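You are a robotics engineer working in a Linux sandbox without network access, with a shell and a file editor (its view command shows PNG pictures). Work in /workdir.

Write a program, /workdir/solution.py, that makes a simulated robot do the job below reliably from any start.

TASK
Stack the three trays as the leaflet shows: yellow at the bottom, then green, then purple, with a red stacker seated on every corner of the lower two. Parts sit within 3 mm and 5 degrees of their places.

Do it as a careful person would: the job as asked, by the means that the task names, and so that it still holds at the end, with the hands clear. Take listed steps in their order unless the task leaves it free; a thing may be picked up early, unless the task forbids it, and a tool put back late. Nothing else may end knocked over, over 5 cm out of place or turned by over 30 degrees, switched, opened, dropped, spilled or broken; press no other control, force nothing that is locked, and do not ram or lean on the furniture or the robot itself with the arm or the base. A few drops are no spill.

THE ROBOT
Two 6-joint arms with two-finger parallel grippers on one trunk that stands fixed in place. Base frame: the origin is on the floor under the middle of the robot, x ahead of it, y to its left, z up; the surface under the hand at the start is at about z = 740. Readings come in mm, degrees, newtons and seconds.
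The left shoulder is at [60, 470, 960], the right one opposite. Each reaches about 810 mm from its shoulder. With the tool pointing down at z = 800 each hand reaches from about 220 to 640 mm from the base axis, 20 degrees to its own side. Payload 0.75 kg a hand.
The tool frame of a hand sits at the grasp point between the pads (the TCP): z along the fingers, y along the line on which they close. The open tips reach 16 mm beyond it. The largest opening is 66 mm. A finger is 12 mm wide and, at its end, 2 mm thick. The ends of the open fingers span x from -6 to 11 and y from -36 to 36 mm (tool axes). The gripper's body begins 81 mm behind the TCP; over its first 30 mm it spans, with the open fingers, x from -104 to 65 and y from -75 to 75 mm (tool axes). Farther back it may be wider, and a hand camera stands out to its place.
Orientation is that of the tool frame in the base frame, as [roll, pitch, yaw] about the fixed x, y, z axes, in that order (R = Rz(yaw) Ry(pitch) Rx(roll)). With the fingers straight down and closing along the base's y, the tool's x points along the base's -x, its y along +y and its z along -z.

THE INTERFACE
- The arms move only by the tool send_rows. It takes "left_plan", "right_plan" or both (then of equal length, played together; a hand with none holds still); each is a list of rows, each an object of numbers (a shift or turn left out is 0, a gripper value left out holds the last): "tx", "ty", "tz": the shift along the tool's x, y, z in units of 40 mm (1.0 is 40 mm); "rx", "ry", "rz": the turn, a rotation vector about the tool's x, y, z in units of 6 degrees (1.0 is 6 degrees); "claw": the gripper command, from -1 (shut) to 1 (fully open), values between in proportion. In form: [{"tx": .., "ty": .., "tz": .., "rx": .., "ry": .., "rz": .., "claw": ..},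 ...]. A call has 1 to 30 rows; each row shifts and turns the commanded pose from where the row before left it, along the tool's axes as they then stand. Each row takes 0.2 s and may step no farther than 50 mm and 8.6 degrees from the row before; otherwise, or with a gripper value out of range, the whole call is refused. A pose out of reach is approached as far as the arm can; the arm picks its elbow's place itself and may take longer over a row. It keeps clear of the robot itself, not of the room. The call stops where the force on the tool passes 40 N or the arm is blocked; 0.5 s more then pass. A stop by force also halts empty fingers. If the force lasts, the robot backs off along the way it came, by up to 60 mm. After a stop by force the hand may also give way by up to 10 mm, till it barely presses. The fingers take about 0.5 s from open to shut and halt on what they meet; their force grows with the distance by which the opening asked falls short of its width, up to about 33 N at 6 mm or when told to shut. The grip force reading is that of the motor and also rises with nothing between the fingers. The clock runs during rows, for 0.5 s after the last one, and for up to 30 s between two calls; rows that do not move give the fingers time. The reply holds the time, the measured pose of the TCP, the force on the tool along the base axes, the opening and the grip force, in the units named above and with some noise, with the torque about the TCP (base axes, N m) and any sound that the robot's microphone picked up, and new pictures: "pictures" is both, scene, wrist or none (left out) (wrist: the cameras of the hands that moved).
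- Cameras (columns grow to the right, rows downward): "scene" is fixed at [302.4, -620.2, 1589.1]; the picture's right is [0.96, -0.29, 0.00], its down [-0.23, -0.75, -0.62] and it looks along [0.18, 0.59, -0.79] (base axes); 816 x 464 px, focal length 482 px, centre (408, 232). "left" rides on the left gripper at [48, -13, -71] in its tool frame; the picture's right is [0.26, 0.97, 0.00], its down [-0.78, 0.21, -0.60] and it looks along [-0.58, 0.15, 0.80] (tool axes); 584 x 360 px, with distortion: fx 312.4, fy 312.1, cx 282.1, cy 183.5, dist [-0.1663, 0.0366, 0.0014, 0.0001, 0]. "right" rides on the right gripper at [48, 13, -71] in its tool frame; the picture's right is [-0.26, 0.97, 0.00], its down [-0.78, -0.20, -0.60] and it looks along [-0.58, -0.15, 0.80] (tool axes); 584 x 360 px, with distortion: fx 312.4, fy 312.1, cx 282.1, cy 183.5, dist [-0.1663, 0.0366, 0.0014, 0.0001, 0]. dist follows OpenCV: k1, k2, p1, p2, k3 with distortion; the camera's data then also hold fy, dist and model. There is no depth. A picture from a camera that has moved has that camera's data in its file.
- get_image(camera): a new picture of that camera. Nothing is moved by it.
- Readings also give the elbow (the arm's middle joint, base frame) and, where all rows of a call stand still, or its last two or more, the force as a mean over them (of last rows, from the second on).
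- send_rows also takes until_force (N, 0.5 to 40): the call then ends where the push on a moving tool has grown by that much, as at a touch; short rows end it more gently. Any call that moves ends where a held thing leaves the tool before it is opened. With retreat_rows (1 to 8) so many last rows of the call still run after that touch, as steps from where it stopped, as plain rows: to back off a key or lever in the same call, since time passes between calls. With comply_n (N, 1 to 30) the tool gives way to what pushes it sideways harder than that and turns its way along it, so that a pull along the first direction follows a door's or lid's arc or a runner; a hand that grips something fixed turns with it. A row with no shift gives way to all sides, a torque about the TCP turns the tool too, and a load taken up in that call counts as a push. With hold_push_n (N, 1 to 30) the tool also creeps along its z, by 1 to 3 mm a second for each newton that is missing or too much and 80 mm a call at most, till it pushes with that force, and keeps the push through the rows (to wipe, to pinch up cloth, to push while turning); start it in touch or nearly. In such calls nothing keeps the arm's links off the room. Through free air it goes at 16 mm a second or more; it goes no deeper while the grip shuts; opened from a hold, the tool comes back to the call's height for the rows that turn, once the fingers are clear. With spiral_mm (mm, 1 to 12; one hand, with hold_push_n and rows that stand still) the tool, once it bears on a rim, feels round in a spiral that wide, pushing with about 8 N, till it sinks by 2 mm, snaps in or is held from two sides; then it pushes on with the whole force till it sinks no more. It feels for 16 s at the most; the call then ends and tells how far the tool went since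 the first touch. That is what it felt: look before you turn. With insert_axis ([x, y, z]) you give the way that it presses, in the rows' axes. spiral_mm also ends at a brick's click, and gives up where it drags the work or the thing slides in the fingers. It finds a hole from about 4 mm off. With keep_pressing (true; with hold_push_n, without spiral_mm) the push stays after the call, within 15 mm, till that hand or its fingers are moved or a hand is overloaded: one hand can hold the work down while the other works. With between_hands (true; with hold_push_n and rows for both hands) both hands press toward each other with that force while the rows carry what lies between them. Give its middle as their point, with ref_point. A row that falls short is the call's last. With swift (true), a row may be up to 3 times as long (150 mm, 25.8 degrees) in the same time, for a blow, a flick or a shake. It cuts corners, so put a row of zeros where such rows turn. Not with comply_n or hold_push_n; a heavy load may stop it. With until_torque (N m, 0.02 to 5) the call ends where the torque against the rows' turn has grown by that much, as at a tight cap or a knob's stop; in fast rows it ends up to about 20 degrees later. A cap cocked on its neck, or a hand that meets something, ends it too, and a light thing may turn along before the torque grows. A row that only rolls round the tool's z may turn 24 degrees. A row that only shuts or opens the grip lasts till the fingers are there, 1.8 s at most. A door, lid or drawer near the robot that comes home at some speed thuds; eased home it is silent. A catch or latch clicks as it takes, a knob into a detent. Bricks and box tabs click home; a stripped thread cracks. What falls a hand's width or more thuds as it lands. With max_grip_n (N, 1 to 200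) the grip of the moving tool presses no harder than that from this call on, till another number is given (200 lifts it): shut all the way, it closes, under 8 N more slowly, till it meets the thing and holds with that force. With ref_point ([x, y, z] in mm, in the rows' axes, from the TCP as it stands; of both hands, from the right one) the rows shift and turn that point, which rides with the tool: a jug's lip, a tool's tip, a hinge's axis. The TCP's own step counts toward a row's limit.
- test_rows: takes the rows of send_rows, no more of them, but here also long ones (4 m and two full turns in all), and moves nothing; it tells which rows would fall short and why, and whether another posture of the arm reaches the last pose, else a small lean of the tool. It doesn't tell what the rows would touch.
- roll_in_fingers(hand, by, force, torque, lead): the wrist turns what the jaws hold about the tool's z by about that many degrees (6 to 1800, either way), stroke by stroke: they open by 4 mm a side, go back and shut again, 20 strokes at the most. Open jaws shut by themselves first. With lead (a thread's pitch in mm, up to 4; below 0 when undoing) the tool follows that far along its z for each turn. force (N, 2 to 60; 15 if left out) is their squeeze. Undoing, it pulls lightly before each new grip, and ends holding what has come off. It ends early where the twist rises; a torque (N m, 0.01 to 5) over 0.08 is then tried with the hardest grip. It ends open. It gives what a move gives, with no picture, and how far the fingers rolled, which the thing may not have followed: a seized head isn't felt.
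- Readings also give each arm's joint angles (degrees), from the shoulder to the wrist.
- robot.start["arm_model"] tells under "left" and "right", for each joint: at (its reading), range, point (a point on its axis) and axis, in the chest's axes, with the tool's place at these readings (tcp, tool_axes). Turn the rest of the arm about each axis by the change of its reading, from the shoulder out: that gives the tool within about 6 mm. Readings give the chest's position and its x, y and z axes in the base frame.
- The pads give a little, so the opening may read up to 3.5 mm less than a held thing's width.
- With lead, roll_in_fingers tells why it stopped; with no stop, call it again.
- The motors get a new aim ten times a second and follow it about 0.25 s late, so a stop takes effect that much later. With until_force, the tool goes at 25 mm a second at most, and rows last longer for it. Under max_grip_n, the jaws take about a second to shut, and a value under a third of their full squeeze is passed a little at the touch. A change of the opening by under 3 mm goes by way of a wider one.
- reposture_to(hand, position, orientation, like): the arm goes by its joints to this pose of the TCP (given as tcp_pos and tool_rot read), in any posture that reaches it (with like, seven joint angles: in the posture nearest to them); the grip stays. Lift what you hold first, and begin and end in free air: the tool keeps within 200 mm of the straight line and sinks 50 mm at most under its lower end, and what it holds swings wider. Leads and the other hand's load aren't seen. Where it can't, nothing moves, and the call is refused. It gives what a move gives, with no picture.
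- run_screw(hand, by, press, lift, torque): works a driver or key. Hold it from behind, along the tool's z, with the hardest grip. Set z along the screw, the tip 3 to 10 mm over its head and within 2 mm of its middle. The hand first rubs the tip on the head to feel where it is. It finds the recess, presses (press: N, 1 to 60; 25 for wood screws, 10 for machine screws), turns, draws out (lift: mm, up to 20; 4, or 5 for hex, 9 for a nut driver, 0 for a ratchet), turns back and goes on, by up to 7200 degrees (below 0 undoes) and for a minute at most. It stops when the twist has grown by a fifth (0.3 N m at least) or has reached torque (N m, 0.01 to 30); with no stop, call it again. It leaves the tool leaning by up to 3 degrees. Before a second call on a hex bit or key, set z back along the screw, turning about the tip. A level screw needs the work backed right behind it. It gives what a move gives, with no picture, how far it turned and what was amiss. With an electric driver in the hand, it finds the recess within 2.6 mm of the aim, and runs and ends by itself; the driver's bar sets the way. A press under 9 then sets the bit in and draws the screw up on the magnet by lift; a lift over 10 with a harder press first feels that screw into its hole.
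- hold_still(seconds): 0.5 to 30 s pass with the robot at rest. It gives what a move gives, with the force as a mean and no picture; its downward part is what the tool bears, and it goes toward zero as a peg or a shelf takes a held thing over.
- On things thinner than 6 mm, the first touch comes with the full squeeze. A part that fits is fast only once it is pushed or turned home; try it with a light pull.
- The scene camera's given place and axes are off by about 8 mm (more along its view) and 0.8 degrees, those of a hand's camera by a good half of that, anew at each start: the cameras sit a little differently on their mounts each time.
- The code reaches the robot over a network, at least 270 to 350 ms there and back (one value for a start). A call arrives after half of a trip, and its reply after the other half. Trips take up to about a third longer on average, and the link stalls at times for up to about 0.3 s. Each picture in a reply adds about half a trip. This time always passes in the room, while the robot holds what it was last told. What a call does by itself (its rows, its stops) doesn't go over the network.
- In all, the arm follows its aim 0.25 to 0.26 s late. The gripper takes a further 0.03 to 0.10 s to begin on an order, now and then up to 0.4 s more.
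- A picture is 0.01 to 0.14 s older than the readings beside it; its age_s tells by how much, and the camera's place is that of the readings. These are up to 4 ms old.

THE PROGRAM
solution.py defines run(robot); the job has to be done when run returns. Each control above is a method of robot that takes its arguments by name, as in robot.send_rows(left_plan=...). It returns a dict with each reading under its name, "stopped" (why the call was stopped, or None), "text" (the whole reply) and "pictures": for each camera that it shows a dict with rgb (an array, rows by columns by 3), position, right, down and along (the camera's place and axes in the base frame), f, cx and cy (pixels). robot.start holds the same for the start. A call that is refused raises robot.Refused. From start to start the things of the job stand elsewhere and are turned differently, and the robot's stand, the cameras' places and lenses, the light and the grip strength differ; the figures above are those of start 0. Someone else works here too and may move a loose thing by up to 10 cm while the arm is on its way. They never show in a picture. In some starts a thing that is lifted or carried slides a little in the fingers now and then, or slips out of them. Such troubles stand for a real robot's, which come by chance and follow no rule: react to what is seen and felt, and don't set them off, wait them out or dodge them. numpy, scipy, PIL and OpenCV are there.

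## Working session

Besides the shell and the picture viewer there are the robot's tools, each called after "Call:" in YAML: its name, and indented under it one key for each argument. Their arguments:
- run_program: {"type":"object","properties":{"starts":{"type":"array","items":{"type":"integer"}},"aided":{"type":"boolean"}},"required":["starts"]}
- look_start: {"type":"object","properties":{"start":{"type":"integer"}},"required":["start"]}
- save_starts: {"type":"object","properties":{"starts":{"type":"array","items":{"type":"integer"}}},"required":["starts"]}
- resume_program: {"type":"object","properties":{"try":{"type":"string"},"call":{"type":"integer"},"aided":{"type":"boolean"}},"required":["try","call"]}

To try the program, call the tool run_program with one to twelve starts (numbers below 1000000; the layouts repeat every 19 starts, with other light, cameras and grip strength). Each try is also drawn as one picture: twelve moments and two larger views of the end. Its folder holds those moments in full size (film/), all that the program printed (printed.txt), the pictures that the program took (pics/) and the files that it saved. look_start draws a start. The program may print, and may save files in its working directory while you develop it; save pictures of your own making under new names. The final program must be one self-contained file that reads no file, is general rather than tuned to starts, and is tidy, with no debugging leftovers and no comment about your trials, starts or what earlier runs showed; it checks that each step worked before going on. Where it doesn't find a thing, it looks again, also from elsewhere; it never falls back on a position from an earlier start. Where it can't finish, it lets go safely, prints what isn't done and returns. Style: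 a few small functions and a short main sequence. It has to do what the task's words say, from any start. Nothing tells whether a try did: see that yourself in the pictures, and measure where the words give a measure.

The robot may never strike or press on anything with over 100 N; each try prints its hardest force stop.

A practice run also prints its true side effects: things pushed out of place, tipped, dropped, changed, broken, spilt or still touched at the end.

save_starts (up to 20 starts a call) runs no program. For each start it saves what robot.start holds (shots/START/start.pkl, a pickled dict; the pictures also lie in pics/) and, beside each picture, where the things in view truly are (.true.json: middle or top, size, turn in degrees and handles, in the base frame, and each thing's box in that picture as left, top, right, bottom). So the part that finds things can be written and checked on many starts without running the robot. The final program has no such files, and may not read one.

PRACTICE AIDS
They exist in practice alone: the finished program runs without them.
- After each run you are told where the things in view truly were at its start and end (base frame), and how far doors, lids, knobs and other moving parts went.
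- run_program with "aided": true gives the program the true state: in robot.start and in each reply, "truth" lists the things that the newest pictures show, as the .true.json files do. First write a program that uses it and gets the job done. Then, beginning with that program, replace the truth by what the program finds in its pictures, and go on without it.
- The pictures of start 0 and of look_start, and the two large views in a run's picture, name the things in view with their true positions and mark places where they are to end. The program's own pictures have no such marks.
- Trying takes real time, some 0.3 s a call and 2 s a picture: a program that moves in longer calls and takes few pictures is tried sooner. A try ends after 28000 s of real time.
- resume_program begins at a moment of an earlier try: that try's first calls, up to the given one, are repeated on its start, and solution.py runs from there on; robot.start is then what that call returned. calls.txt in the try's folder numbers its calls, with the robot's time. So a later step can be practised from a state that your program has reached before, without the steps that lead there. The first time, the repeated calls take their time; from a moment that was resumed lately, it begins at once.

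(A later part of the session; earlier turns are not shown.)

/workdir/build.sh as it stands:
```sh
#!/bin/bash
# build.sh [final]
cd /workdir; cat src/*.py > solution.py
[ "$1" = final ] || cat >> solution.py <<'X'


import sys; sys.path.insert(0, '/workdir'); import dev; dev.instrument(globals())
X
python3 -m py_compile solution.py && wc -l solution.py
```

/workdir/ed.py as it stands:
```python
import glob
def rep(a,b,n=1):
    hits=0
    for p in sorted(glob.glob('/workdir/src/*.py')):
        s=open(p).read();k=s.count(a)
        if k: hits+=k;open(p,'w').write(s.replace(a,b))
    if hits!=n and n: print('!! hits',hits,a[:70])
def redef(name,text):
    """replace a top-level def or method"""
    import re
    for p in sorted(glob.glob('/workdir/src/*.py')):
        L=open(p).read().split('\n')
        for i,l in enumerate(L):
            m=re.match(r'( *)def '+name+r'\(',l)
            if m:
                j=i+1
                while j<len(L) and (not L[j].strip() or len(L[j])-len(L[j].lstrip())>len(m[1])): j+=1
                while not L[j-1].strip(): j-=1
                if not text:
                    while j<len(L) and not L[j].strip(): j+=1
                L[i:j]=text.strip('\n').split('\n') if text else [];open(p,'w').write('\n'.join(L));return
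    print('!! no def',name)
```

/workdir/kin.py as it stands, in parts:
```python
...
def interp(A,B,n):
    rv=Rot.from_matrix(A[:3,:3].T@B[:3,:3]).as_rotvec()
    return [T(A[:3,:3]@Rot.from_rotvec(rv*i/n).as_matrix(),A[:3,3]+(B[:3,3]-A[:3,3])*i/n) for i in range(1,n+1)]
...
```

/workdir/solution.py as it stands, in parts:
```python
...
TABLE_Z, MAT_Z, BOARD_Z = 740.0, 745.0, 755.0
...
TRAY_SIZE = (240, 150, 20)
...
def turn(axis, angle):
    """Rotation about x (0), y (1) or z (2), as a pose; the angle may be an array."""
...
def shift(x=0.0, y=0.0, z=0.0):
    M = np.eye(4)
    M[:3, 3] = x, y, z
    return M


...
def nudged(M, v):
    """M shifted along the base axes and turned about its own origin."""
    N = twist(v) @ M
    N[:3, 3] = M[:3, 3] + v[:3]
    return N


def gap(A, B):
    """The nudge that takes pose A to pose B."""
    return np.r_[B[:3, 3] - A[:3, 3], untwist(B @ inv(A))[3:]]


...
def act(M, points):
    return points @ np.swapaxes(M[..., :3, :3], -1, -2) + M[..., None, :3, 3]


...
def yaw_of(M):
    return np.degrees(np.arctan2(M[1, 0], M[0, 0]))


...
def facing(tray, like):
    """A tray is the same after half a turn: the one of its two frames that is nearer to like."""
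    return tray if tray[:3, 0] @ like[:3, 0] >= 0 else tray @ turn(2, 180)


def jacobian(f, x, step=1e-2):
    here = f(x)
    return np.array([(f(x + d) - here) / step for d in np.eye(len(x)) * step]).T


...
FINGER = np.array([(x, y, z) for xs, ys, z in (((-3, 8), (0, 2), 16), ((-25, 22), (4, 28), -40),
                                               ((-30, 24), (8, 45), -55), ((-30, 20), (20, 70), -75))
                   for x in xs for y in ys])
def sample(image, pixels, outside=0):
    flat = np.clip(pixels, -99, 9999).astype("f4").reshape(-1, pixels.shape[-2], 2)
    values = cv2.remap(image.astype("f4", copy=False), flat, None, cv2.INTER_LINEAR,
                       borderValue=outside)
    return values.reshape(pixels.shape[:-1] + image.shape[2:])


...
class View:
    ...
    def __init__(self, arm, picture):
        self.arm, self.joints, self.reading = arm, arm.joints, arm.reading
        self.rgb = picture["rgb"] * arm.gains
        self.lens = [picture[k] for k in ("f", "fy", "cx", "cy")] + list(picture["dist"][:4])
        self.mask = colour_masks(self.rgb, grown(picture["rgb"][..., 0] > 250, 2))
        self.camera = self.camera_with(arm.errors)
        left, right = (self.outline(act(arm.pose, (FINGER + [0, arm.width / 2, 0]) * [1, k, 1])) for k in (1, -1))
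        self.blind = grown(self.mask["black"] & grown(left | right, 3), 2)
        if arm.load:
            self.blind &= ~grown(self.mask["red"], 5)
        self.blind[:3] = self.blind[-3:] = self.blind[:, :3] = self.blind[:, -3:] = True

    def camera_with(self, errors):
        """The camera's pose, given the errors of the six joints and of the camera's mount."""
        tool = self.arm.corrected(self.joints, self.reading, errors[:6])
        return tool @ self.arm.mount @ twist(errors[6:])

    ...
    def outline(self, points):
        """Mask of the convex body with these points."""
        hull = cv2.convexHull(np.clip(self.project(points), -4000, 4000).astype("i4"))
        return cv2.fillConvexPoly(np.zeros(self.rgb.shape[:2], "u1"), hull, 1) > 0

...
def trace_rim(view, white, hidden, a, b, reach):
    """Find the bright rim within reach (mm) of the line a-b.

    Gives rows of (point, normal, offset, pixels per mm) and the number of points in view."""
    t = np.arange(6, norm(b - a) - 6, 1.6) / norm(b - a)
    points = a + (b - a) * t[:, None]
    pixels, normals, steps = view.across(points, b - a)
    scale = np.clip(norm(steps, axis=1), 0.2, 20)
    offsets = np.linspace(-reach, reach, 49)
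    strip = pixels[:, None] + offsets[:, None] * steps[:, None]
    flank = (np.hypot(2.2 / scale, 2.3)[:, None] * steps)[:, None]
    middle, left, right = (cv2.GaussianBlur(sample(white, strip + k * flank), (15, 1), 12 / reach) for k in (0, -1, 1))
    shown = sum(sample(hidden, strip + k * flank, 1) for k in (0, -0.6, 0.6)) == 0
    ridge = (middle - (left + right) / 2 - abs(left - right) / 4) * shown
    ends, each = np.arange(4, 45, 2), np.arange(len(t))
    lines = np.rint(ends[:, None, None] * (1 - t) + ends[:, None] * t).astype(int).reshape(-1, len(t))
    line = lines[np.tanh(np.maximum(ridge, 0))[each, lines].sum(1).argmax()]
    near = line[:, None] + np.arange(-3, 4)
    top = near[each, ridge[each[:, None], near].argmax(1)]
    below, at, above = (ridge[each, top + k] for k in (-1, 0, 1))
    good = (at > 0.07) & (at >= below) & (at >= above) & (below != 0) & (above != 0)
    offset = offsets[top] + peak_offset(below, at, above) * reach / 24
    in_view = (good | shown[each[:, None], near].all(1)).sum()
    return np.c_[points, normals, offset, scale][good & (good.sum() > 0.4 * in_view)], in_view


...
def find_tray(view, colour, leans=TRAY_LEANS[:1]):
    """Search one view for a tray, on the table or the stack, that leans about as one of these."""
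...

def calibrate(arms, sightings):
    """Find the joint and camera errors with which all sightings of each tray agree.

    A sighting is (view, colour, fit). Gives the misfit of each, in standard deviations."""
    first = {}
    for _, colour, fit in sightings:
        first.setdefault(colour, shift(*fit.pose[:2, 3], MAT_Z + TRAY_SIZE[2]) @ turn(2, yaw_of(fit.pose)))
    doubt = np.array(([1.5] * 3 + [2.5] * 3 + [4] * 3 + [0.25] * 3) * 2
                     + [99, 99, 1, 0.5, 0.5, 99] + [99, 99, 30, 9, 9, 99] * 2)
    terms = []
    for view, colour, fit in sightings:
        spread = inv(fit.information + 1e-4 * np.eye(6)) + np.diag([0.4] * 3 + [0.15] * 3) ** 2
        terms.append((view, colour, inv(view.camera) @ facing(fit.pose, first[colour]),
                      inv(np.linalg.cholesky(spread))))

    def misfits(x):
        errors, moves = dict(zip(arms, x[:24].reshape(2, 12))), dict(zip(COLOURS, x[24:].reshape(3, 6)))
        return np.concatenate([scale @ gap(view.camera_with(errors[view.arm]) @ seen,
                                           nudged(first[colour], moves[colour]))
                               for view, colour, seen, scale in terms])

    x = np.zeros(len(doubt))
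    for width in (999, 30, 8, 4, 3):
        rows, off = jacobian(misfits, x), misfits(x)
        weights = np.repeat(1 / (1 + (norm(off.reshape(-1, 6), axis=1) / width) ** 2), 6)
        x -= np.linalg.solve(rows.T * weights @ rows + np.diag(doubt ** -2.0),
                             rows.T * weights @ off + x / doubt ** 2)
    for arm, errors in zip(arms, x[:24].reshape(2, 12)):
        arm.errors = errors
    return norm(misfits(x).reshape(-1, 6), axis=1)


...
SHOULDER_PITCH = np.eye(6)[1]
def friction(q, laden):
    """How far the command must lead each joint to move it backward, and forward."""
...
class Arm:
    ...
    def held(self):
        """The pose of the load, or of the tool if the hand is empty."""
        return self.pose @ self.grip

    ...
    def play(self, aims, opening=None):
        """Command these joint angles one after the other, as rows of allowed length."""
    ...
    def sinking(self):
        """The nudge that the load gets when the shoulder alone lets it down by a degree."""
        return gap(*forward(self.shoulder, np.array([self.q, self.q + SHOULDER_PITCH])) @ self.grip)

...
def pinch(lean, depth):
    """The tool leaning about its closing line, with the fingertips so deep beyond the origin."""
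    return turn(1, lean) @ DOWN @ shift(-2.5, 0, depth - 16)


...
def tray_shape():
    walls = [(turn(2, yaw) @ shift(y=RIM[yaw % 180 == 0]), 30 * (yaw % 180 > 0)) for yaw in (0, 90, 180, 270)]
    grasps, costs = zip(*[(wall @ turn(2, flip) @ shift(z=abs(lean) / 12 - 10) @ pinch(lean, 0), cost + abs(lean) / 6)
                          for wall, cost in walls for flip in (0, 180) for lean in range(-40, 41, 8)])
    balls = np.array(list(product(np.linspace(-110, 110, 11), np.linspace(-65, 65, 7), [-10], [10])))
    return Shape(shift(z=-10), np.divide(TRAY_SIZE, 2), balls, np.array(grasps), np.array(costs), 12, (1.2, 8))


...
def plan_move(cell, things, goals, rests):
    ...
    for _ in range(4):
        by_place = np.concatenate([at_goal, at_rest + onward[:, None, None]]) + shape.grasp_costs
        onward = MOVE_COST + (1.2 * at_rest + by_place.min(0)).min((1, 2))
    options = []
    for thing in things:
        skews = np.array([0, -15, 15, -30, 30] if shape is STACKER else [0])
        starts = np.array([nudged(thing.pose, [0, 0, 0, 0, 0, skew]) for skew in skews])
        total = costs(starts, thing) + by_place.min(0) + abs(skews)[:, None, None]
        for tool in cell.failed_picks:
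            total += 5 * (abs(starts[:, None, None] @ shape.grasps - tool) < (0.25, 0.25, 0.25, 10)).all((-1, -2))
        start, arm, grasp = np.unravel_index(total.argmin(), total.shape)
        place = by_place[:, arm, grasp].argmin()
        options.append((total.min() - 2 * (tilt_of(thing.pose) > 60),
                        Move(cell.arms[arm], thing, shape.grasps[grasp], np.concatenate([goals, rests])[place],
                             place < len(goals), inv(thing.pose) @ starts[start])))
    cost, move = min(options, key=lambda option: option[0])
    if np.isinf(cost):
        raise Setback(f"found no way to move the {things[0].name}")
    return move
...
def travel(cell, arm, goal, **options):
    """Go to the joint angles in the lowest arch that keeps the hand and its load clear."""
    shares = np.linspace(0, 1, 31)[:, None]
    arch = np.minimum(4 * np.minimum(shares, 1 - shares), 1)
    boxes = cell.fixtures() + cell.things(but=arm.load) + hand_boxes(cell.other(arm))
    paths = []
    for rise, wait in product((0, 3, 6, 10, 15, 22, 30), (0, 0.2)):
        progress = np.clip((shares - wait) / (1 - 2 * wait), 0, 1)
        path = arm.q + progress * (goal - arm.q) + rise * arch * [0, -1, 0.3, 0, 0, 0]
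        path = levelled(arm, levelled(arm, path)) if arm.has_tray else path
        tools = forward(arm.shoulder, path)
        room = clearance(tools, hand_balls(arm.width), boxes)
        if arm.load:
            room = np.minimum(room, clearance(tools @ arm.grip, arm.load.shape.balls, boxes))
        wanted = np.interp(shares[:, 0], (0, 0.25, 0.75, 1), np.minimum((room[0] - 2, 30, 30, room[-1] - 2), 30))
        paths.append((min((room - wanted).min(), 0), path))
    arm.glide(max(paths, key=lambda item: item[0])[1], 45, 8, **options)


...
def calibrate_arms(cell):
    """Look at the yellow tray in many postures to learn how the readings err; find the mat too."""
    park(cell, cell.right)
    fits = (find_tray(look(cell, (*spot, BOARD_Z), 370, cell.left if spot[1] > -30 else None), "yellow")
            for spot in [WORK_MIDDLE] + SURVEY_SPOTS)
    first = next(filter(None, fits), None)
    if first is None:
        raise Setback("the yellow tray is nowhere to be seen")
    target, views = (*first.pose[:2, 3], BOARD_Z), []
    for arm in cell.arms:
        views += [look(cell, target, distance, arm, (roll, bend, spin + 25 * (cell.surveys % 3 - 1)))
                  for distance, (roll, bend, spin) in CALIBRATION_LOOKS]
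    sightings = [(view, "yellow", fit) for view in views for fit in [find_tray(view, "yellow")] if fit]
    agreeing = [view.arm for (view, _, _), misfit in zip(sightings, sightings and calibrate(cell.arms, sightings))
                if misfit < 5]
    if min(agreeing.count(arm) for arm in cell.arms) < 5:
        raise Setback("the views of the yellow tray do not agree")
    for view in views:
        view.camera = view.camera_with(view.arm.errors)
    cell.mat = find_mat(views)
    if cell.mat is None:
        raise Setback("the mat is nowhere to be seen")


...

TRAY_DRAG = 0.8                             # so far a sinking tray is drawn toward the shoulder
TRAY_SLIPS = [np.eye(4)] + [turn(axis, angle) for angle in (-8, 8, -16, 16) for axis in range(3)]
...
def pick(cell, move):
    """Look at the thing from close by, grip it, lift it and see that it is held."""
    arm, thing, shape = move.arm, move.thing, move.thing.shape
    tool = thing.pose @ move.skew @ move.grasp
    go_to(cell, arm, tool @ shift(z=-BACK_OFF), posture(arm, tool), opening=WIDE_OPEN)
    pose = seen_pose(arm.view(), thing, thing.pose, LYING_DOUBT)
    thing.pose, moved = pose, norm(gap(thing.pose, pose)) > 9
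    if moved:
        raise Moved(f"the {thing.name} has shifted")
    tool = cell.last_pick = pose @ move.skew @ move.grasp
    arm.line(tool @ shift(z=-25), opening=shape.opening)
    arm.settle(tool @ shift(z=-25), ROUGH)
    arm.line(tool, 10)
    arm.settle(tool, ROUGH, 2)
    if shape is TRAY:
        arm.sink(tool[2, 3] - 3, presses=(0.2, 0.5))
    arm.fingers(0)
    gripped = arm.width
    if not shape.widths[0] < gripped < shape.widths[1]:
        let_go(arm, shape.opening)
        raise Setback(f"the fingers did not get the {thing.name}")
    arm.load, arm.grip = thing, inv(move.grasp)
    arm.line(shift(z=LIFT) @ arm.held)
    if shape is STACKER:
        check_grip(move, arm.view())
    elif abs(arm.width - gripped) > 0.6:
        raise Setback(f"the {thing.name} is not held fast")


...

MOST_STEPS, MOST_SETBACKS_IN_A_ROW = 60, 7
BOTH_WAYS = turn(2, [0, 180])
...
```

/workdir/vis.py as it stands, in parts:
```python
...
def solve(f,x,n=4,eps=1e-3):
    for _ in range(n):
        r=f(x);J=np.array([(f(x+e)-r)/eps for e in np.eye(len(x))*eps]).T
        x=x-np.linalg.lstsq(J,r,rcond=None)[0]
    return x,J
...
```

```bash
cd /workdir && cat t17.py; cat t18.py; cat dev.py | head -80
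```

```text
# true offsets in the stack over time
import dev,glob,sys,numpy as np
np.set_printoptions(precision=1,suppress=True)
A=[]
for d in sorted(sum((glob.glob('runs/'+a) for a in sys.argv[1:]),[])):
    R=[(r[1],r[3]['truth']) for r in dev.records(d) if r[0]=='reply' and r[3].get('truth')]
    ok=[int(l.split()[0]) for l in open(d+'/trace.txt') if 'seat_tray ok' in l]
    if len(ok)<2: continue
    def at(n,nm): return next(np.array(t['centre'][:2]) for k,T in R[::-1] if k<=n for t in T if nm in t['name'])
    A.append(np.r_[at(ok[0],'pea')-at(ok[0],'egg'),at(ok[1]-14,'pea')-at(ok[1]-14,'egg'),at(ok[1],'pea')-at(ok[1],'egg'),at(ok[1],'berry')-at(ok[1],'egg')]);print(d,A[-1])
print(np.mean(A,0),np.std(A,0))
# all tray grips
import dev,glob,sys,re,numpy as np
rows=[]
for d in sorted(sum((glob.glob('runs/'+a) for a in sys.argv[1:]),[])):
    R={r[1]:r[3] for r in dev.records(d) if r[0]=='reply'};L=open(d+'/trace.txt').read().split('\n')
    for i,l in enumerate(L):
        if 'PICK' in l and 'tray' in l:
            side=l.split('PICK ')[1].split()[0];t=re.findall(r' t([\d.]+)',l);sk=ez=None
            for m in L[i+1:i+20]:
                if 'SETBACK' in m: break
                if '| err' in m: ez=m.split('| err')[1].split(']')[0].split()[-1]
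                if 'sink' in m: sk=m.split('sink')[1].split()[0];lead=m.split('[')[1].split()[1]
                if 'fingers 0' in m:
                    n=int(m.split()[0]);W=[];F=R[n][side+'_grip_force']
                    while n in R and R[n][side+'_gripper_width']<9 and (not W or W[-1]>0): W.append(R[n][side+'_gripper_width']);n+=1
                    W=[w for k,w in enumerate(W) if k==0 or w!=W[k-1]]
                    rows.append((round(F),d[-2:],l.split()[0],f'tilt {float(t[0]):.0f} lean {180-float(t[1]):.0f} sink {sk} lead {lead} ez {ez}',*W));break
for r in sorted(rows):
    if r[0]<30 or r[-1]==0: print(*r)
"""development only: tracing of the program's functions"""
import pickle,time,traceback,os,json
import numpy as np
def instrument(G):
    np.set_printoptions(precision=1,suppress=True,linewidth=200)
    S=dict(n=0,clock=0,depth=0,truth=None);out=open('trace.txt','w',buffering=1);rec=open('rec.pkl','wb')
    def say(*a): print(f"{S['n']:4d} {S['clock']:6.1f}",'  '*S['depth'],*a,file=out)
    def keep(*a): pickle.dump(a,rec);rec.flush()
    def P(M): return 'None' if M is None else f"{M[:3,3]} y{G['yaw_of'](M):.1f} t{G['tilt_of'](M):.1f}"
    def tr(M,tray):
        if M is None or not S['truth']: return ''
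        c=(M@G['shift'](z=-10*tray))[:3,3];T=[t for t in S['truth'] if (t['size'][0]==240)==tray and 'board' not in t['name'] and 'mat' not in t['name']]
        if not T: return ''
        t=min(T,key=lambda t:np.linalg.norm(t['centre']-c));return f" | err {c-t['centre']} y{t['yaw']} t{t['tilt']}"
    G['say']=say
    class Robot:
        def __init__(s,r): s.r=r;s.start=r.start;s.Refused=r.Refused
        def __getattr__(s,k):
            def f(**kw):
                try: r=getattr(s.r,k)(**kw)
                except s.Refused as e: S['n']+=1;say('REFUSED',k,e);raise
                S['n']+=1;S['clock']=r.get('clock',S['clock'])
                if r.get('pictures'): S['truth']=r.get('truth')
                if r.get('stopped'): say('STOPPED',r['stopped'])
                for l in r['text'].split('\n'):
                    if any(w in l for w in('sound','heard','thud','reach')): say('TEXT',l)
                keep('reply',S['n'],k,{a:b for a,b in r.items() if a not in('pictures','text')})
                return r
            return f
    def wrap(owner,name,before=None,after=None):
        f=owner[name] if isinstance(owner,dict) else getattr(owner,name)
        def g(*a,**k):
            if before: before(*a,**k)
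            S['depth']+=bool(before)
            try: r=f(*a,**k)
            finally: S['depth']-=bool(before)
            if after: after(r,*a,**k)
            return r
        owner.__setitem__(name,g) if isinstance(owner,dict) else setattr(owner,name,g)
    gap=G['gap'];inv=np.linalg.inv
    def v(r,s,arm,p): s.n=S['n'];keep('view',s.n,dict(side=arm.side,camera=s.camera,lens=s.lens,joints=s.joints,reading=s.reading,mount=arm.mount,errors=arm.errors,width=arm.width))
    wrap(G['View'],'__init__',after=v)
    A=G['Arm']
    wrap(A,'follow',after=lambda r,s,path,**k:keep('follow',S['n'],s.side,np.array(path)[-2:],len(path),s.aim-s.joints,s.q))
    wrap(A,'step',after=lambda r,s,goal,tol:say('step',gap(goal,s.held),'lead',s.aim-s.joints))
    wrap(A,'line',after=lambda r,s,goal,*a,**k:say('line',gap(goal,s.held),'lead',s.aim-s.joints))
    wrap(A,'stir',after=lambda r,s,m,a:say('STIR',gap(m,s.held),a))
    wrap(A,'sink',after=lambda r,s,z,**k:say('sink',gap(S['place'],s.held) if len(k['presses'])==1 else f'{s.held[2,3]-z:.1f}','lead',s.aim-s.joints))
    wrap(G,'insert',lambda a,p,*x:S.update(place=p))
    wrap(G,'sits',lambda v,seat:S.update(fit=G['StackerFit'](seat,0,0,0),q='bare'),after=lambda r,vs,seat:(say('sits',r,gap(seat,S['fit'].pose),S['q']),keep('seen',S['n'],vs.n,'seat',seat,None,S['fit'].pose)))
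    wrap(A,'fingers',after=lambda r,s,o:say('fingers',o,s.width))
    wrap(G,'travel',after=lambda r,c,arm,goal,**k:say('travel',arm.side,np.round(goal).astype(int),gap(G['forward'](arm.shoulder,goal),arm.pose)))
    wrap(G,'calibrate',after=lambda r,arms,s:say('calibrate',r,*[a.errors for a in arms]))
    wrap(G,'find_stackers',after=lambda r,vs:(keep('find',S['n'],[x.n for x in vs]),[say('found',P(f.pose),f'sup {f.support:.2f} lead {f.lead:.0f}') for f in r]))
    wrap(G,'fit_tray',after=lambda r,*a,**k:S.update(q=f'sides {r.sides} sup {r.support:.2f}'))
    wrap(G,'fit_stackers',after=lambda r,*a,**k:S.update(fit=r[0],q=f'sup {r[0].support:.2f} sc {r[0].score:.0f}',all=S.get('all',[])[-3:]+[f'{r[0].support:.2f}/{r[0].score:.0f}']))
    seen=G['seen_pose'];grip=G['check_grip']
    def sp(view,thing,guess,doubt,**k):
        r=None
        try: r=seen(view,thing,guess,doubt,**k);return r
        finally: keep('seen',S['n'],view.n,thing.name,guess,doubt,r);say('seen',thing.name,P(r),'' if r is None else gap(guess,r),S['q'],tr(r,'tray' in thing.name))
    def cg(move,view):
        arm=move.arm;g=arm.grip;r=None;S['all']=[]
        try: grip(move,view);r=arm.held
        finally: keep('seen',S['n'],view.n,'grip',arm.pose@g,g,r);say('grip',P(r),gap(g,arm.grip),S['all'],tr(r,False))
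    G['seen_pose']=sp;G['check_grip']=cg
    wrap(G,'survey',lambda c:say('SURVEY'),lambda r,c:[say('mat',P(c.mat),c.seated)]+[say(' ',t.name,P(t.pose)) for t in[*c.trays.values(),*c.loose]])
    wrap(G,'pick',lambda c,m:say('PICK',m.arm.side,m.thing.name,P(m.thing.pose),'tool',P(m.thing.pose@m.grasp),'to',P(m.place),m.final))
    for n in('seat_stacker','seat_tray','set_down','recover','clear_tray','clear_stacker'):
        if n in G: wrap(G,n,lambda *a,n=n:say(n.upper()),lambda *a,n=n:say(n,'ok'))
    def si(s,*a): Exception.__init__(s,*a);('look from' in a[0]) or say('SETBACK',*a)
    G['Setback'].__init__=si
    run=G['run']
    def main(robot):
        try: run(Robot(robot))
        except Exception as e: say(traceback.format_exc());print('EXC',repr(e))
        say('END');print('t',S['clock'],'calls',S['n'])
    G['run']=main
def records(d):
    f=open(d+'/rec.pkl','rb');R=[]
```

```bash
cd /workdir && for s in 33 117 38; do echo == $s; grep -A22 "SEAT_TRAY" runs/029_start$s/trace.txt | grep -v "sits\|travel" | sed 's/  */ /g;s/\[ /[/g;s/ \]/]/g' | cut -c1-170; done; python3 t17.py '029*' '024*' '022*'
```

```text
== 33
 212 404.5 SEAT_TRAY
 214 406.9 seen yellow tray [510.9 -3.4 764.7] y88.4 t0.2 [-1.8 0.7 0.8 0.4 0.3 0.3] sides 4 sup 0.98 | err [3.9 5.7 -0.3] y-92.0 t0
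 217 420.2 seen green tray [511.8 -5.1 855.8] y88.0 t1.5 [0.8 -1.5 -1. 0.7 1.5 -0.2] sides 4 sup 0.97 | err [4.6 6. -0.2] y-93.0 t1
 218 422.3 line [0.3 -0.4 -1.2 -0.1 0.1 -0.3] lead [-0.2 -3.7 -0.1 0.3 -0.3 -0.1]
 219 423.3 seen green tray [512.2 -5.2 827.7] y88.3 t0.6 [-0.4 0.2 0.1 0. 0.2 0.1] sides 4 sup 0.99 | err [4.3 5.7 -0.3] y-93.0 t1
 220 425.1 sink [-2.2 2.3 1.4 0.6 0.6 -0.3] lead [-0.2 -0.5 -0.9 0.1 0.3 -0.2]
 221 426.2 step [-2. 1.3 -0.7 -0.1 -0.3 -0.2] lead [-0.1 -0.6 -0.9 0.1 -0.1 -0.3]
 222 427.8 fingers 12 11.5
 223 429.9 line [1.4 1.2 0.7 0. -0. 0.] lead [0. -2.8 -0.8 -0. -0. -0.4]
 224 430.9 seen green tray [510.3 -2.4 809.] y88.2 t0.6 [-0.6 0.9 0.3 0.6 0.2 -0.2] sides 4 sup 0.95 | err [4.3 5.7 0.] y-93.0 t0
 224 430.9 seat_tray ok
 224 430.9 PICK right stacker [373.4 -146.4 757.6] y-27.8 t90.7 tool [370.1 -138.1 769.9] y110.2 t134.3 to [571.6 -113.4 820.4] y88.1 t0.0 True
 227 440.6 seen stacker [372.2 -143.5 758.1] y-30.6 t90.3 [-1.2 3. 0.4 0.2 0.5 0.3] sup 0.89 sc 56 | err [3.2 7.5 1.1] y-54.0 t90
 228 442.4 line [0.2 -1.5 -1.2 -0.4 -0.3 -0.2] lead [-0.2 -2.7 0.1 -0.3 -0.1 0.1]
 229 444.1 line [-0.1 0.2 0.7 -0.3 -0.2 -0.2] lead [-0.2 -2.9 0.5 -0.3 -0.5 0.1]
--
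 392 746.2 SEAT_TRAY
 394 748.6 seen green tray [509.5 -1.9 808.9] y88.3 t0.4 [-3.2 2.2 1. 0.2 0.4 0.2] sides 4 sup 0.97 | err [3.4 6.2 -0.1] y-92.0 t0
 398 765.5 seen purple tray [510. -3.4 899.9] y88.4 t1.6 [0.3 -1.8 -0.4 0.2 1.8 0.1] sides 4 sup 1.00 | err [3.8 5.6 0.9] y-93.0 t1
 399 767.6 line [0.2 -0.8 -1.1 -0. 0. -0.3] lead [-0.2 -3.6 -0. 0. -0.5 -0.1]
 400 768.7 seen purple tray [510.2 -2.9 870.7] y87.8 t0.7 [-0.6 1. -1.1 0.2 -0.2 -0.1] sides 4 sup 1.00 | err [4.3 6.1 0.7] y-93.0 t1
 401 769.9 step [-0.6 0.3 -0.6 -0.1 -0.5 -0.3] lead [-0.1 -3.4 -0.6 -0.1 -0.1 -0.3]
 402 771.4 sink [-2. 1.2 2.8 0.5 0.1 -0.1] lead [-0.1 -0.6 -0.7 -0.1 0. -0.1]
 403 772.5 step [-1.6 1.5 -2.4 0.1 0.1 -0.] lead [-0.1 -0.9 -0.5 -0. -0.4 -0.1]
 404 773.8 fingers 12 11.8
 405 775.9 line [1.1 -0.4 2.6 -0.4 -0.4 -0.] lead [0. -2.5 -1.1 0.1 0.7 -0.3]
 406 777.0 seen purple tray [508.7 -1. 852.7] y88.3 t0.5 [-0.8 0.9 -0.2 0.1 0.5 -0.] sides 4 sup 0.99 | err [3.6 6. -0.3] y-93.0 t0
 406 777.0 seat_tray ok
 408 781.7 END
== 117
 209 401.4 SEAT_TRAY
 211 403.7 seen yellow tray [486.9 21.9 764.4] y86.4 t0.4 [-3.3 1.7 -0.8 0.2 -0.2 0.3] sides 4 sup 0.97 | err [4.8 6.9 -0.6] y-94.0 t0
 214 416.7 seen green tray [485.7 21.6 854.4] y86.3 t1.7 [-0.6 0.7 -2. 0.7 1.3 -0.1] sides 4 sup 0.90 | err [3.5 6.8 -0.6] y-94.0 t2
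 215 418.7 line [-0.6 0.9 -3.7 0.2 0.2 0.] lead [-0. -0.8 -0.3 0.2 -0.1 -0.2]
 216 419.8 seen green tray [487.8 21.4 823.3] y86.6 t0.5 [0. 0.2 -1.4 0.5 0.8 0.1] sides 4 sup 0.92 | err [3.7 7.4 0.3] y-94.0 t0
 217 421.5 sink [-2.4 2.6 0.5 1.1 1.5 0.1] lead [0.1 -0.7 -0.5 0.2 -0.1 -0.3]
 218 422.5 step [-2. 1.9 -0.5 -0.1 -0.1 0.1] lead [0.1 -1. -0.2 0.3 -0.7 -0.2]
 219 424.1 fingers 12 11.6
 220 426.1 line [1.1 1.1 -1.5 0.3 -0.2 0.2] lead [-0.1 -3.1 -0.6 0.1 0. 0.]
 221 427.1 seen green tray [485.7 22.7 808.] y86.5 t0.4 [-1.2 0.7 -0.4 -0.3 0.2 0.] sides 4 sup 1.00 | err [3.6 6.6 -1.] y-94.0 t0
 221 427.1 seat_tray ok
 221 427.1 PICK right stacker [422.6 -165.5 775.8] y-90.2 t1.0 tool [427.9 -165.4 782.3] y179.6 t158.2 to [545.2 -91.1 821.7] y86.1 t0.0 True
 224 435.4 seen stacker [422.9 -165.9 776.9] y-90.7 t1.1 [0.3 -0.5 1.1 -0.2 0.1 -0.5] sup 0.90 sc 42 | err [5.9 5.1 0.9] y-91.0 t0
 225 437.3 line [0.4 0.7 -0.5 0.3 0.2 0.] lead [0.2 -0.5 0.4 -0. -0.1 -0.2]
 226 438.9 line [-1.2 -0.5 -3.3 -0.1 0.3 0.2] lead [0.2 -0.6 0.3 -0.1 -0.2 0.]
--
 372 693.4 SEAT_TRAY
 374 695.7 seen green tray [484.9 22.8 808.2] y86.5 t0.3 [-5.3 2.5 -1. -0.1 0.3 0.4] sides 4 sup 0.97 | err [3.9 6.8 -0.8] y-94.0 t0
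 379 721.6 seen purple tray [484. 21.8 901.6] y-93.7 t1.6 [-0.9 0.3 -1.6 0.7 1.5 -0.1] sides 3 sup 0.98 | err [3.7 6.9 0.6] y-94.0 t1
 380 724.0 line [-0.3 -0.6 -1.1 0.1 0.4 0.] lead [-0.2 -3.8 0.7 0.6 -0.8 -0.5]
 381 725.0 seen purple tray [485.6 21.2 870.3] y-93.6 t0.8 [-0.1 0.3 -0.8 -0.1 -0.4 -0.1] sides 4 sup 0.91 | err [3.6 6.1 0.3] y-94.0 t1
 382 726.6 sink [-2.3 1.2 0.9 0.6 0. -0.2] lead [-0. -0.4 -0.3 0.3 0. -0.2]
 383 727.7 step [-2.3 1.6 -1.4 0.1 -0. -0.1] lead [0. -0.5 -0.3 0.3 -0.4 -0.3]
 384 729.2 fingers 12 11.6
 385 731.3 line [1. 1. -1. 0.1 -0. 0.2] lead [-0.2 -2.8 -0.9 0.1 0.3 -0.1]
 386 732.3 seen purple tray [483.6 23.3 852.8] y-93.5 t0.2 [-1.4 0.5 0.6 0.1 -0.2 -0.] sides 4 sup 1.00 | err [3.6 6.4 -0.2] y-94.0 t0
 386 732.3 seat_tray ok
 388 737.0 END
== 38
 242 477.2 SEAT_TRAY
 244 479.5 seen yellow tray [525.6 -8.5 765.] y87.8 t0.1 [0.3 0.3 -0.6 -0.9 0.5 -0.3] sides 4 sup 0.99 | err [4.6 -2.5 0.] y-92.0 t0
 247 491.5 seen green tray [526.8 -9.3 848.6] y87.2 t2.6 [1.2 0.5 -8. 0.7 2.4 -0.8] sides 4 sup 0.95 | err [3.3 -2.1 0.6] y-93.0 t3
 248 493.3 line [-0.4 0.2 -2.9 0.1 0.2 0.4] lead [-0.1 -3.7 -0.2 0.1 -0.3 0.6]
 249 494.4 seen green tray [526. -9.1 826.6] y88.3 t0.3 [-0.7 0.7 0.4 0.1 0.3 0.1] sides 4 sup 0.97 | err [3. -2.2 0.6] y-92.0 t1
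 250 495.6 step [-1. 0.2 1. 0.1 0.1 -0.1] lead [-0. -3.6 -0.3 0. -0.3 0.7]
 251 496.6 step [-0.4 -0.1 1.1 0. -0.2 -0.1] lead [0. -3.6 -0.5 -0.1 -0.2 0.6]
 252 498.1 sink [-2.2 1.2 2.9 0.7 0.4 -0.3] lead [0. -0.6 -0.5 -0. -0.2 0.3]
 253 499.1 step [-1.8 1.3 -0.9 0.1 -0. -0.3] lead [0. -0.7 -0.5 -0. -0.7 0.2]
 254 500.3 fingers 12 11.6
 255 502.3 line [0.1 -0. 0.5 0.1 0.1 -0.4] lead [0.1 -3. 0.4 0.2 -0.2 -0.2]
 256 503.4 seen green tray [525. -7.9 809.3] y87.6 t0.8 [-0.6 0.6 0.3 0.2 -0.7 -0.3] sides 4 sup 0.98 | err [4.2 -1.8 0.3] y-92.0 t0
 256 503.4 seat_tray ok
 256 503.4 PICK right stacker [519.8 -351.1 777.5] y131.3 t0.6 tool [524.1 -356.1 782.8] y131.7 t146.5 to [584.2 -118.2 822.1] y88.1 t0.0 True
 258 510.6 seen stacker [519.4 -352.3 778.8] y131.7 t0.3 [-0.4 -1.2 1.3 -0. 0.3 0.4] sup 0.85 sc 35 | err [1.4 -3.3 2.8] y131.0 t0
 259 512.4 line [0.3 -0.9 -1.3 0.3 0.3 -0.1] lead [0.3 -3. 0.4 0. -0.5 -0.1]
--
 381 730.2 SEAT_TRAY
 383 732.4 seen green tray [523.5 -8.4 809.4] y87.7 t1.1 [-1.8 0.4 -0.2 0.3 -1.1 -0.5] sides 4 sup 0.97 | err [3.7 -1.3 0.5] y-92.0 t0
 386 746.8 seen purple tray [526.4 -10.8 897.2] y87.6 t1.5 [0.7 -1.1 -4.1 0.7 1.6 -0.3] sides 4 sup 0.99 | err [3.1 -2.7 1.2] y-93.0 t1
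 387 748.9 line [-0.5 -0.1 -2.1 0.4 0.3 0.3] lead [-0. -4. 0.5 -0.2 -0.9 0.9]
 388 749.9 seen purple tray [524.1 -9.2 872.9] y87.8 t0.5 [0. 0.4 1.5 -0. -0.3 -0.1] sides 4 sup 1.00 | err [3.2 -2.3 0.9] y-92.0 t1
 389 751.5 sink [-1.4 1.5 1. 0.7 0. -0.] lead [-0. -0.4 -0.6 -0.2 0.3 0.4]
 390 752.5 step [-1.3 1.2 -0.4 -0.1 0. -0.] lead [-0.1 -0.4 -0.7 -0.1 0. 0.4]
 391 753.7 fingers 12 11.6
 392 755.7 line [1.7 0.1 0.9 -0.1 -0.1 -0.1] lead [0. -2.9 -0.4 -0. 0. -0.4]
 393 756.8 seen purple tray [523. -8.2 853.3] y87.7 t0.4 [-0.5 0.1 -0.1 0.3 -0.3 0.] sides 4 sup 0.99 | err [4. -2.2 0.3] y-92.0 t0
 393 756.8 seat_tray ok
 395 761.4 END
runs/022_start20 [-1.  1. -1.  1. -1.  1. -2.  2.]
runs/022_start21 [ 0.  1. -1.  0. -1.  0. -1.  1.]
runs/022_start24 [-1.  1. -1.  0. -1.  0. -1.  0.]
runs/022_start27 [ 0.  0. -1.  0. -1.  0. -1. -1.]
runs/022_start29 [-1.  1. -1.  1. -1.  1. -1.  2.]
runs/022_start30 [-1.  1. -1.  0. -1.  0. -1.  1.]
runs/022_start31 [-1.  0. -1.  1. -1.  1. -1.  2.]
runs/022_start32 [ 0.  0. -1.  1.  0.  1.  0.  2.]
runs/022_start35 [  0.   1. 126. 318.  -1.   0. -75. 298.]
runs/022_start37 [ 0.  1. -1.  1. -1.  1.  0.  0.]
runs/024_start25 [-1.  0. -1.  0. -1.  0. -2.  1.]
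runs/024_start30 [ 0.  1. -1. -1. -1. -1. -2.  0.]
runs/024_start34 [-1.  0. -1. -1. -1. -1. -2.  0.]
runs/024_start35 [ 0.  0. -1.  1. -1.  1. -1.  2.]
runs/024_start44 [ 0.  1. -1.  1. -1.  1. -1.  1.]
runs/024_start49 [ 0.  0. -1.  0. -1.  0. -2.  1.]
runs/024_start53 [ 0.  0. -1.  1. -1.  1. -2.  1.]
runs/029_start112 [-1.  0. -1.  0.  0.  0.  0.  0.]
runs/029_start114 [1. 0. 0. 0. 0. 0. 0. 0.]
runs/029_start117 [ 0.  1. -1.  1. -1.  1. -2.  2.]
runs/029_start136 [ 0.  1. -1.  0. -1.  0. -1.  1.]
runs/029_start140 [ 0.  0. -1.  0. -1.  0. -1.  0.]
runs/029_start162 [-1.  1.  0.  0.  0.  0. -1.  1.]
runs/029_start176 [-1.  0. -1.  0.  0.  0.  1.  1.]
runs/029_start33 [-1.  1. -1.  1. -1.  1. -2.  2.]
runs/029_start38 [ 0.  0. -1.  0. -1.  0. -2.  1.]
runs/029_start54 [-1.  1. -1.  1.  0.  1.  0.  1.]
[-0.4  0.5  3.8 12.1 -0.8  0.3 -3.8 11.9] [ 0.6  0.5 24.  60.   0.4  0.6 14.  56.1]
```

```bash
cd /workdir && cat > t22.py <<'E'
# tray inserts: drift at sink, after step, final seen
import glob,sys,re,numpy as np
np.set_printoptions(precision=1,suppress=True,linewidth=200)
def vec(l,i=0): return np.array(re.findall(r'\[([^\]]*)\]',l)[i].split(),float)
A=[]
for d in sorted(sum((glob.glob('runs/'+a) for a in sys.argv[1:]),[])):
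    L=open(d+'/trace.txt').read().split('\n')
    for i,l in enumerate(L):
        if 'seat_tray ok' in l:
            j=max(k for k in range(i) if 'SEAT_TRAY' in L[k]);p=max(k for k in range(i) if 'PICK' in L[k])
            side=L[p].split('PICK ')[1].split()[0]
            s=[k for k in range(j,i) if 'sink [' in L[k]][-1]
            f=[k for k in range(j,i) if 'fingers' in L[k]][-1]
            b=[k for k in range(j,s) if 'lead' in L[k]][-1]
            last=[k for k in range(s,f) if 'sink [' in L[k] or 'step' in L[k] or 'STIR' in L[k]][-1]
            print(d[5:],side[0],'lead',vec(L[b],1)[1:3],'->',vec(L[s],1)[1:3],'sink',vec(L[s])[:3],'end',vec(L[last])[:3],f-s-1,'seen',vec(L[i-1],1)[:2])
            A.append(np.r_[vec(L[s])[:2],vec(L[last])[:2],vec(L[i-1],1)[:2]])
print(np.mean(A,0),np.std(A,0))
E
python3 t22.py '029*' '024*'
```

```text
024_start25 l lead [-1.1  0.2] -> [-0.6 -0.4] sink [-1.5  1.4  1.1] end [-1.6  1.3 -1.1] 1 seen [-1.1  1. ]
024_start25 l lead [-3.9 -0.1] -> [-0.7 -0.4] sink [-0.8  1.   2.6] end [-1.   0.4 -0.8] 1 seen [-0.9  0.1]
024_start30 l lead [-4.  0.] -> [-0.9 -0.2] sink [-2.3  1.3 -0.9] end [-1.8  1.4 -0.2] 1 seen [-1.4  0.8]
024_start30 l lead [-3.8 -0.1] -> [-0.6 -0.7] sink [-1.1  1.2  1.4] end [-0.9  0.2 -0.4] 1 seen [-0.7  0.7]
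024_start34 l lead [-1.2 -0.4] -> [-1.1 -0. ] sink [-1.2  1.1  0.4] end [-0.6  0.3 -0.1] 1 seen [-0.7  0.4]
024_start34 l lead [-3.6 -0.4] -> [-0.8 -0.8] sink [-1.3  1.5  1.1] end [-1.   1.3 -0.2] 1 seen [-0.7  0.1]
024_start35 l lead [-3.6  0. ] -> [-0.9  0.1] sink [-0.7  2.8  1.6] end [-0.7  2.4 -1.2] 1 seen [-0.7  0.3]
024_start35 l lead [-3.8  0.6] -> [-0.2 -0.9] sink [-0.9  1.2  0.5] end [-0.9  1.  -0. ] 1 seen [0.8 0.8]
024_start44 l lead [-3.7 -0.1] -> [-1.3  0.5] sink [-0.8  1.1  0.1] end [-0.9  1.2 -0.2] 1 seen [-0.6  1. ]
024_start44 l lead [-3.9  0.1] -> [-0.6 -0. ] sink [0.1 1.8 2.9] end [-0.1  1.7 -0.3] 1 seen [ 0.5 -0.9]
024_start49 l lead [-0.3 -0.9] -> [-0.3 -0.9] sink [-2.8  2.   0.8] end [-2.1  1.7 -0.8] 1 seen [-0.1  0.1]
024_start49 l lead [-0.6 -0.6] -> [-0.3 -0.8] sink [-1.6  0.4  1.8] end [-1.2  0.3 -0.3] 1 seen [-0.9 -0.1]
024_start53 l lead [-3.4 -0.3] -> [-1.1 -0.3] sink [-1.   0.2  0.4] end [-0.7 -0.2  0. ] 1 seen [-0.1 -0.3]
024_start53 l lead [-3.9 -0.1] -> [-0.6 -0.4] sink [-1.6  1.2  2. ] end [-1.3  0.5 -0.4] 1 seen [-0.5  0.1]
029_start112 l lead [-0.8  0. ] -> [-0.5 -0.4] sink [-2.6  2.6  1.1] end [-2.1  1.6 -1. ] 1 seen [-1.4  0.1]
029_start112 l lead [-0.2 -0.8] -> [-0.1 -0.8] sink [-2.3  1.9  3. ] end [-1.1  0.2 -0.7] 1 seen [ 1.1 -0.1]
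029_start114 l lead [-0.9 -1.1] -> [-0.8 -1.2] sink [-1.2  0.9  1.7] end [-0.9  0.1 -0.3] 1 seen [-0.6 -0.1]
029_start114 l lead [-3.7 -0.4] -> [-1.  -0.1] sink [-1.9  0.9  0.5] end [-0.6  0.1  0.4] 1 seen [-0.3 -0.1]
029_start117 l lead [-0.8 -0.3] -> [-0.7 -0.5] sink [-2.4  2.6  0.5] end [-2.   1.9 -0.5] 1 seen [-1.2  0.7]
029_start117 l lead [-3.8  0.7] -> [-0.4 -0.3] sink [-2.3  1.2  0.9] end [-2.3  1.6 -1.4] 1 seen [-1.4  0.5]
029_start136 l lead [-0.3 -1. ] -> [-0.  -1.4] sink [-1.9  2.4  1. ] end [-1.3  2.2 -0.9] 1 seen [-0.4  1.2]
029_start136 l lead [-0.3 -1.1] -> [-0.1 -1.3] sink [-2.7  2.7  0.7] end [-1.8  1.7 -0.1] 1 seen [-0.8  0.9]
029_start140 l lead [-1.5  0.3] -> [-0.8  0.1] sink [-1.4  1.  -0.1] end [-1.5  1.3 -0.7] 1 seen [-0.7  0.5]
029_start140 l lead [-3.7 -0.2] -> [-0.8 -0.2] sink [-1.   1.1  1.6] end [-0.7  0.5 -1.1] 1 seen [-0.1  0.7]
029_start162 l lead [-0.6 -0.9] -> [-0.4 -0.9] sink [-0.8  1.8  1.3] end [-0.9  1.7 -0.8] 1 seen [-0.2  1.4]
029_start162 l lead [-0.4 -1. ] -> [-0.2 -0.9] sink [-1.5  1.3  1.2] end [-1.1  1.  -0.1] 1 seen [-0.3  0.8]
029_start176 l lead [-1.2  0.4] -> [-0.1 -1.2] sink [-2.4  1.8  0.2] end [-2.4  1.7 -0.3] 1 seen [-1.2  0.4]
029_start176 l lead [-1.5  0.6] -> [-0.8  0.4] sink [-1.2  1.1 -0.5] end [-1.2  0.9 -0.2] 1 seen [1.8 0.2]
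029_start33 l lead [-3.7 -0.1] -> [-0.5 -0.9] sink [-2.2  2.3  1.4] end [-2.   1.3 -0.7] 1 seen [-0.6  0.9]
029_start33 l lead [-3.4 -0.6] -> [-0.6 -0.7] sink [-2.   1.2  2.8] end [-1.6  1.5 -2.4] 1 seen [-0.8  0.9]
029_start38 l lead [-3.6 -0.5] -> [-0.6 -0.5] sink [-2.2  1.2  2.9] end [-1.8  1.3 -0.9] 1 seen [-0.6  0.6]
029_start38 l lead [-4.   0.5] -> [-0.4 -0.6] sink [-1.4  1.5  1. ] end [-1.3  1.2 -0.4] 1 seen [-0.5  0.1]
029_start54 l lead [-0.7 -0.2] -> [-0.5 -0.3] sink [-1.   2.1  0.9] end [-0.8  1.7 -0.8] 1 seen [0.  1.3]
029_start54 l lead [-3.9  0.4] -> [-0.6 -0.2] sink [-1.8  0.7  1.6] end [-1.4  0.4 -0.7] 1 seen [1.4 0.2]
[-1.6  1.5 -1.3  1.1 -0.4  0.4] [0.7 0.6 0.5 0.7 0.8 0.5]
```

```bash
cd /workdir && cat > e1.py <<'E'
from ed import *
rep("TRAY_DRAG = 0.8 ","TRAY_DRAG = 1.8 ")
rep("MOST_STEPS, MOST_SETBACKS_IN_A_ROW = 60, 7","MOST_STEPS, MOST_SETBACKS_IN_A_ROW = 90, 7")
redef('sink','''
    def shoulder_slack(self):
        """How much lower the shoulder must be sent before it moves; below 0 while it presses."""
        return friction(self.q, self.has_tray)[1][1] - (self.aim - self.joints)[1]

    def sink(self, z, presses):
        """Let the load down to a height, or lightly onto what it meets.

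        Only the shoulder moves, so that the load keeps to one line however the joints stick."""
        for press in presses:
            change, slack = (z - self.held[2, 3]) / self.sinking()[2], self.shoulder_slack()
            if change > 0.12:
                change = min(change + max(slack - 0.2, 0.1), change + slack + press)
                self.play([self.aim + share * change * SHOULDER_PITCH for share in (0.4, 0.7, 1)])

    def ease(self):
        """Press down only lightly, without rising."""
        if self.shoulder_slack() < -0.7:
            self.play([self.aim + (self.shoulder_slack() + 0.4) * SHOULDER_PITCH])
''')
rep('''presses=(0.2, 0.5))
''','''presses=(0.2, 0.5))
        arm.ease()
''')
redef('calibrate','''
def calibrate(arms, sightings):
    """Find the joint and camera errors with which all sightings of the tray on the mat agree.

    A sighting is (view, fit). Gives the misfit of each, in standard deviations."""
    first = sightings[0][1].pose
    tray = shift(*first[:2, 3], MAT_Z + TRAY_SIZE[2]) @ turn(2, yaw_of(first))
    doubt = np.array(([1.5] * 3 + [2.5] * 3 + [4] * 3 + [0.25] * 3) * 2 + [99, 99, 1, 0.5, 0.5, 99])
    terms = []
    for view, fit in sightings:
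        spread = inv(fit.information + 1e-4 * np.eye(6)) + np.diag([0.4] * 3 + [0.15] * 3) ** 2
        terms.append((view, inv(view.camera) @ facing(fit.pose, tray), inv(np.linalg.cholesky(spread))))

    def misfits(x):
        errors = dict(zip(arms, x[:24].reshape(2, 12)))
        return np.concatenate([scale @ gap(view.camera_with(errors[view.arm]) @ seen, nudged(tray, x[24:]))
                               for view, seen, scale in terms])

    x = np.zeros(len(doubt))
    for width in (999, 30, 8, 4, 3):
        rows, off = jacobian(misfits, x), misfits(x)
        weights = np.repeat(1 / (1 + (norm(off.reshape(-1, 6), axis=1) / width) ** 2), 6)
        x -= np.linalg.solve(rows.T * weights @ rows + np.diag(doubt ** -2.0),
                             rows.T * weights @ off + x / doubt ** 2)
    for arm, errors in zip(arms, x[:24].reshape(2, 12)):
        arm.errors = errors
    return norm(misfits(x).reshape(-1, 6), axis=1)
''')
rep('''    sightings = [(view, "yellow", fit) for view in views for fit in [find_tray(view, "yellow")] if fit]
    agreeing = [view.arm for (view, _, _), misfit in zip(sightings, sightings and calibrate(cell.arms, sightings))
                if misfit < 5]
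''','''    sightings = [(view, fit) for view in views for fit in [find_tray(view, "yellow")] if fit]
    misfits = calibrate(cell.arms, sightings) if sightings else []
    agreeing = [view.arm for (view, _), misfit in zip(sightings, misfits) if misfit < 5]
''')
E
python3 e1.py; ./build.sh final; awk 'length>112{print FILENAME":"FNR": "length}' src/*.py; grep -n "truth\|dev\b" solution.py
```

```text
1553 solution.py
src/b_vision.py:57: 114
src/b_vision.py:142: 119
src/d_plan.py:24: 118
src/d_plan.py:199: 114
src/e_move.py:27: 113
src/f_job.py:271: 113
```

```bash
cd /workdir && cat > e2.py <<'E'
from ed import *
rep('''        left, right = (self.outline(act(arm.pose, (FINGER + [0, arm.width / 2, 0]) * [1, k, 1])) for k in (1, -1))
''','''        finger = FINGER + [0, arm.width / 2, 0]
        left, right = (self.outline(act(arm.pose, finger * [1, side, 1])) for side in (1, -1))
''')
rep('''    middle, left, right = (cv2.GaussianBlur(sample(white, strip + k * flank), (15, 1), 12 / reach) for k in (0, -1, 1))
''','''    middle, left, right = (cv2.GaussianBlur(sample(white, strip + k * flank), (15, 1), 12 / reach)
                           for k in (0, -1, 1))
''')
rep('''    grasps, costs = zip(*[(wall @ turn(2, flip) @ shift(z=abs(lean) / 12 - 10) @ pinch(lean, 0), cost + abs(lean) / 6)
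''','''    grasps, costs = zip(*[(wall @ turn(2, flip) @ shift(z=abs(lean) / 12 - 10) @ pinch(lean, 0),
                           cost + abs(lean) / 6)
''')
rep('''        for tool in cell.failed_picks:
            total += 5 * (abs(starts[:, None, None] @ shape.grasps - tool) < (0.25, 0.25, 0.25, 10)).all((-1, -2))
''','''        tools = starts[:, None, None] @ shape.grasps
        for failed in cell.failed_picks:
            total += 5 * (abs(tools - failed) < (0.25, 0.25, 0.25, 10)).all((-1, -2))
''')
rep('''        wanted = np.interp(shares[:, 0], (0, 0.25, 0.75, 1), np.minimum((room[0] - 2, 30, 30, room[-1] - 2), 30))
''','''        first, last = np.minimum(room[[0, -1]] - 2, 30)
        wanted = np.interp(shares[:, 0], (0, 0.25, 0.75, 1), (first, 30, 30, last))
''')
rep('''    flat = np.clip(pixels, -99, 9999).astype("f4").reshape(-1, pixels.shape[-2], 2)
    values = cv2.remap(image.astype("f4", copy=False), flat, None, cv2.INTER_LINEAR,
                       borderValue=outside)
''','''    grid = np.clip(pixels, -99, 9999).astype("f4").reshape(-1, pixels.shape[-2], 2)
    values = cv2.remap(image.astype("f4", copy=False), grid, None, cv2.INTER_LINEAR, borderValue=outside)
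''')
E
python3 e2.py; ./build.sh final; awk 'length>112{print FILENAME":"FNR": "length}' src/*.py; cp -r src src_030; cp solution.py final_030.py
python3 - <<'E'
import ast,collections
s=open('/workdir/solution.py').read();t=ast.parse(s)
names=collections.Counter()
for n in ast.walk(t):
    if isinstance(n,ast.Name) and isinstance(n.ctx,ast.Load): names[n.id]+=1
    if isinstance(n,ast.Attribute) and isinstance(n.ctx,ast.Load): names[n.attr]+=1
for n in ast.walk(t):
    if isinstance(n,(ast.FunctionDef,ast.ClassDef)) and not names[n.name]: print('unused',n.name)
    if isinstance(n,ast.Name) and isinstance(n.ctx,ast.Store) and not names[n.id] and n.id!='_': print('unused',n.id)
    if isinstance(n,ast.Attribute) and isinstance(n.ctx,ast.Store) and not names[n.attr]: print('unused attr',n.attr)
    if isinstance(n,ast.FunctionDef):
        used={m.id for m in ast.walk(n) if isinstance(m,ast.Name) and isinstance(m.ctx,ast.Load)}
        for a in [x.arg for x in n.args.args]+[m.id for m in ast.walk(n) if isinstance(m,ast.Name) and isinstance(m.ctx,ast.Store)]:
            if a not in used and a!='_': print('unused in',n.name,a)
E
```

```text
1557 solution.py
src/f_job.py:271: 113
unused in best_rectangle labels
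unused run
unused __init__
unused __init__
unused __init__
unused __init__
unused labels
```

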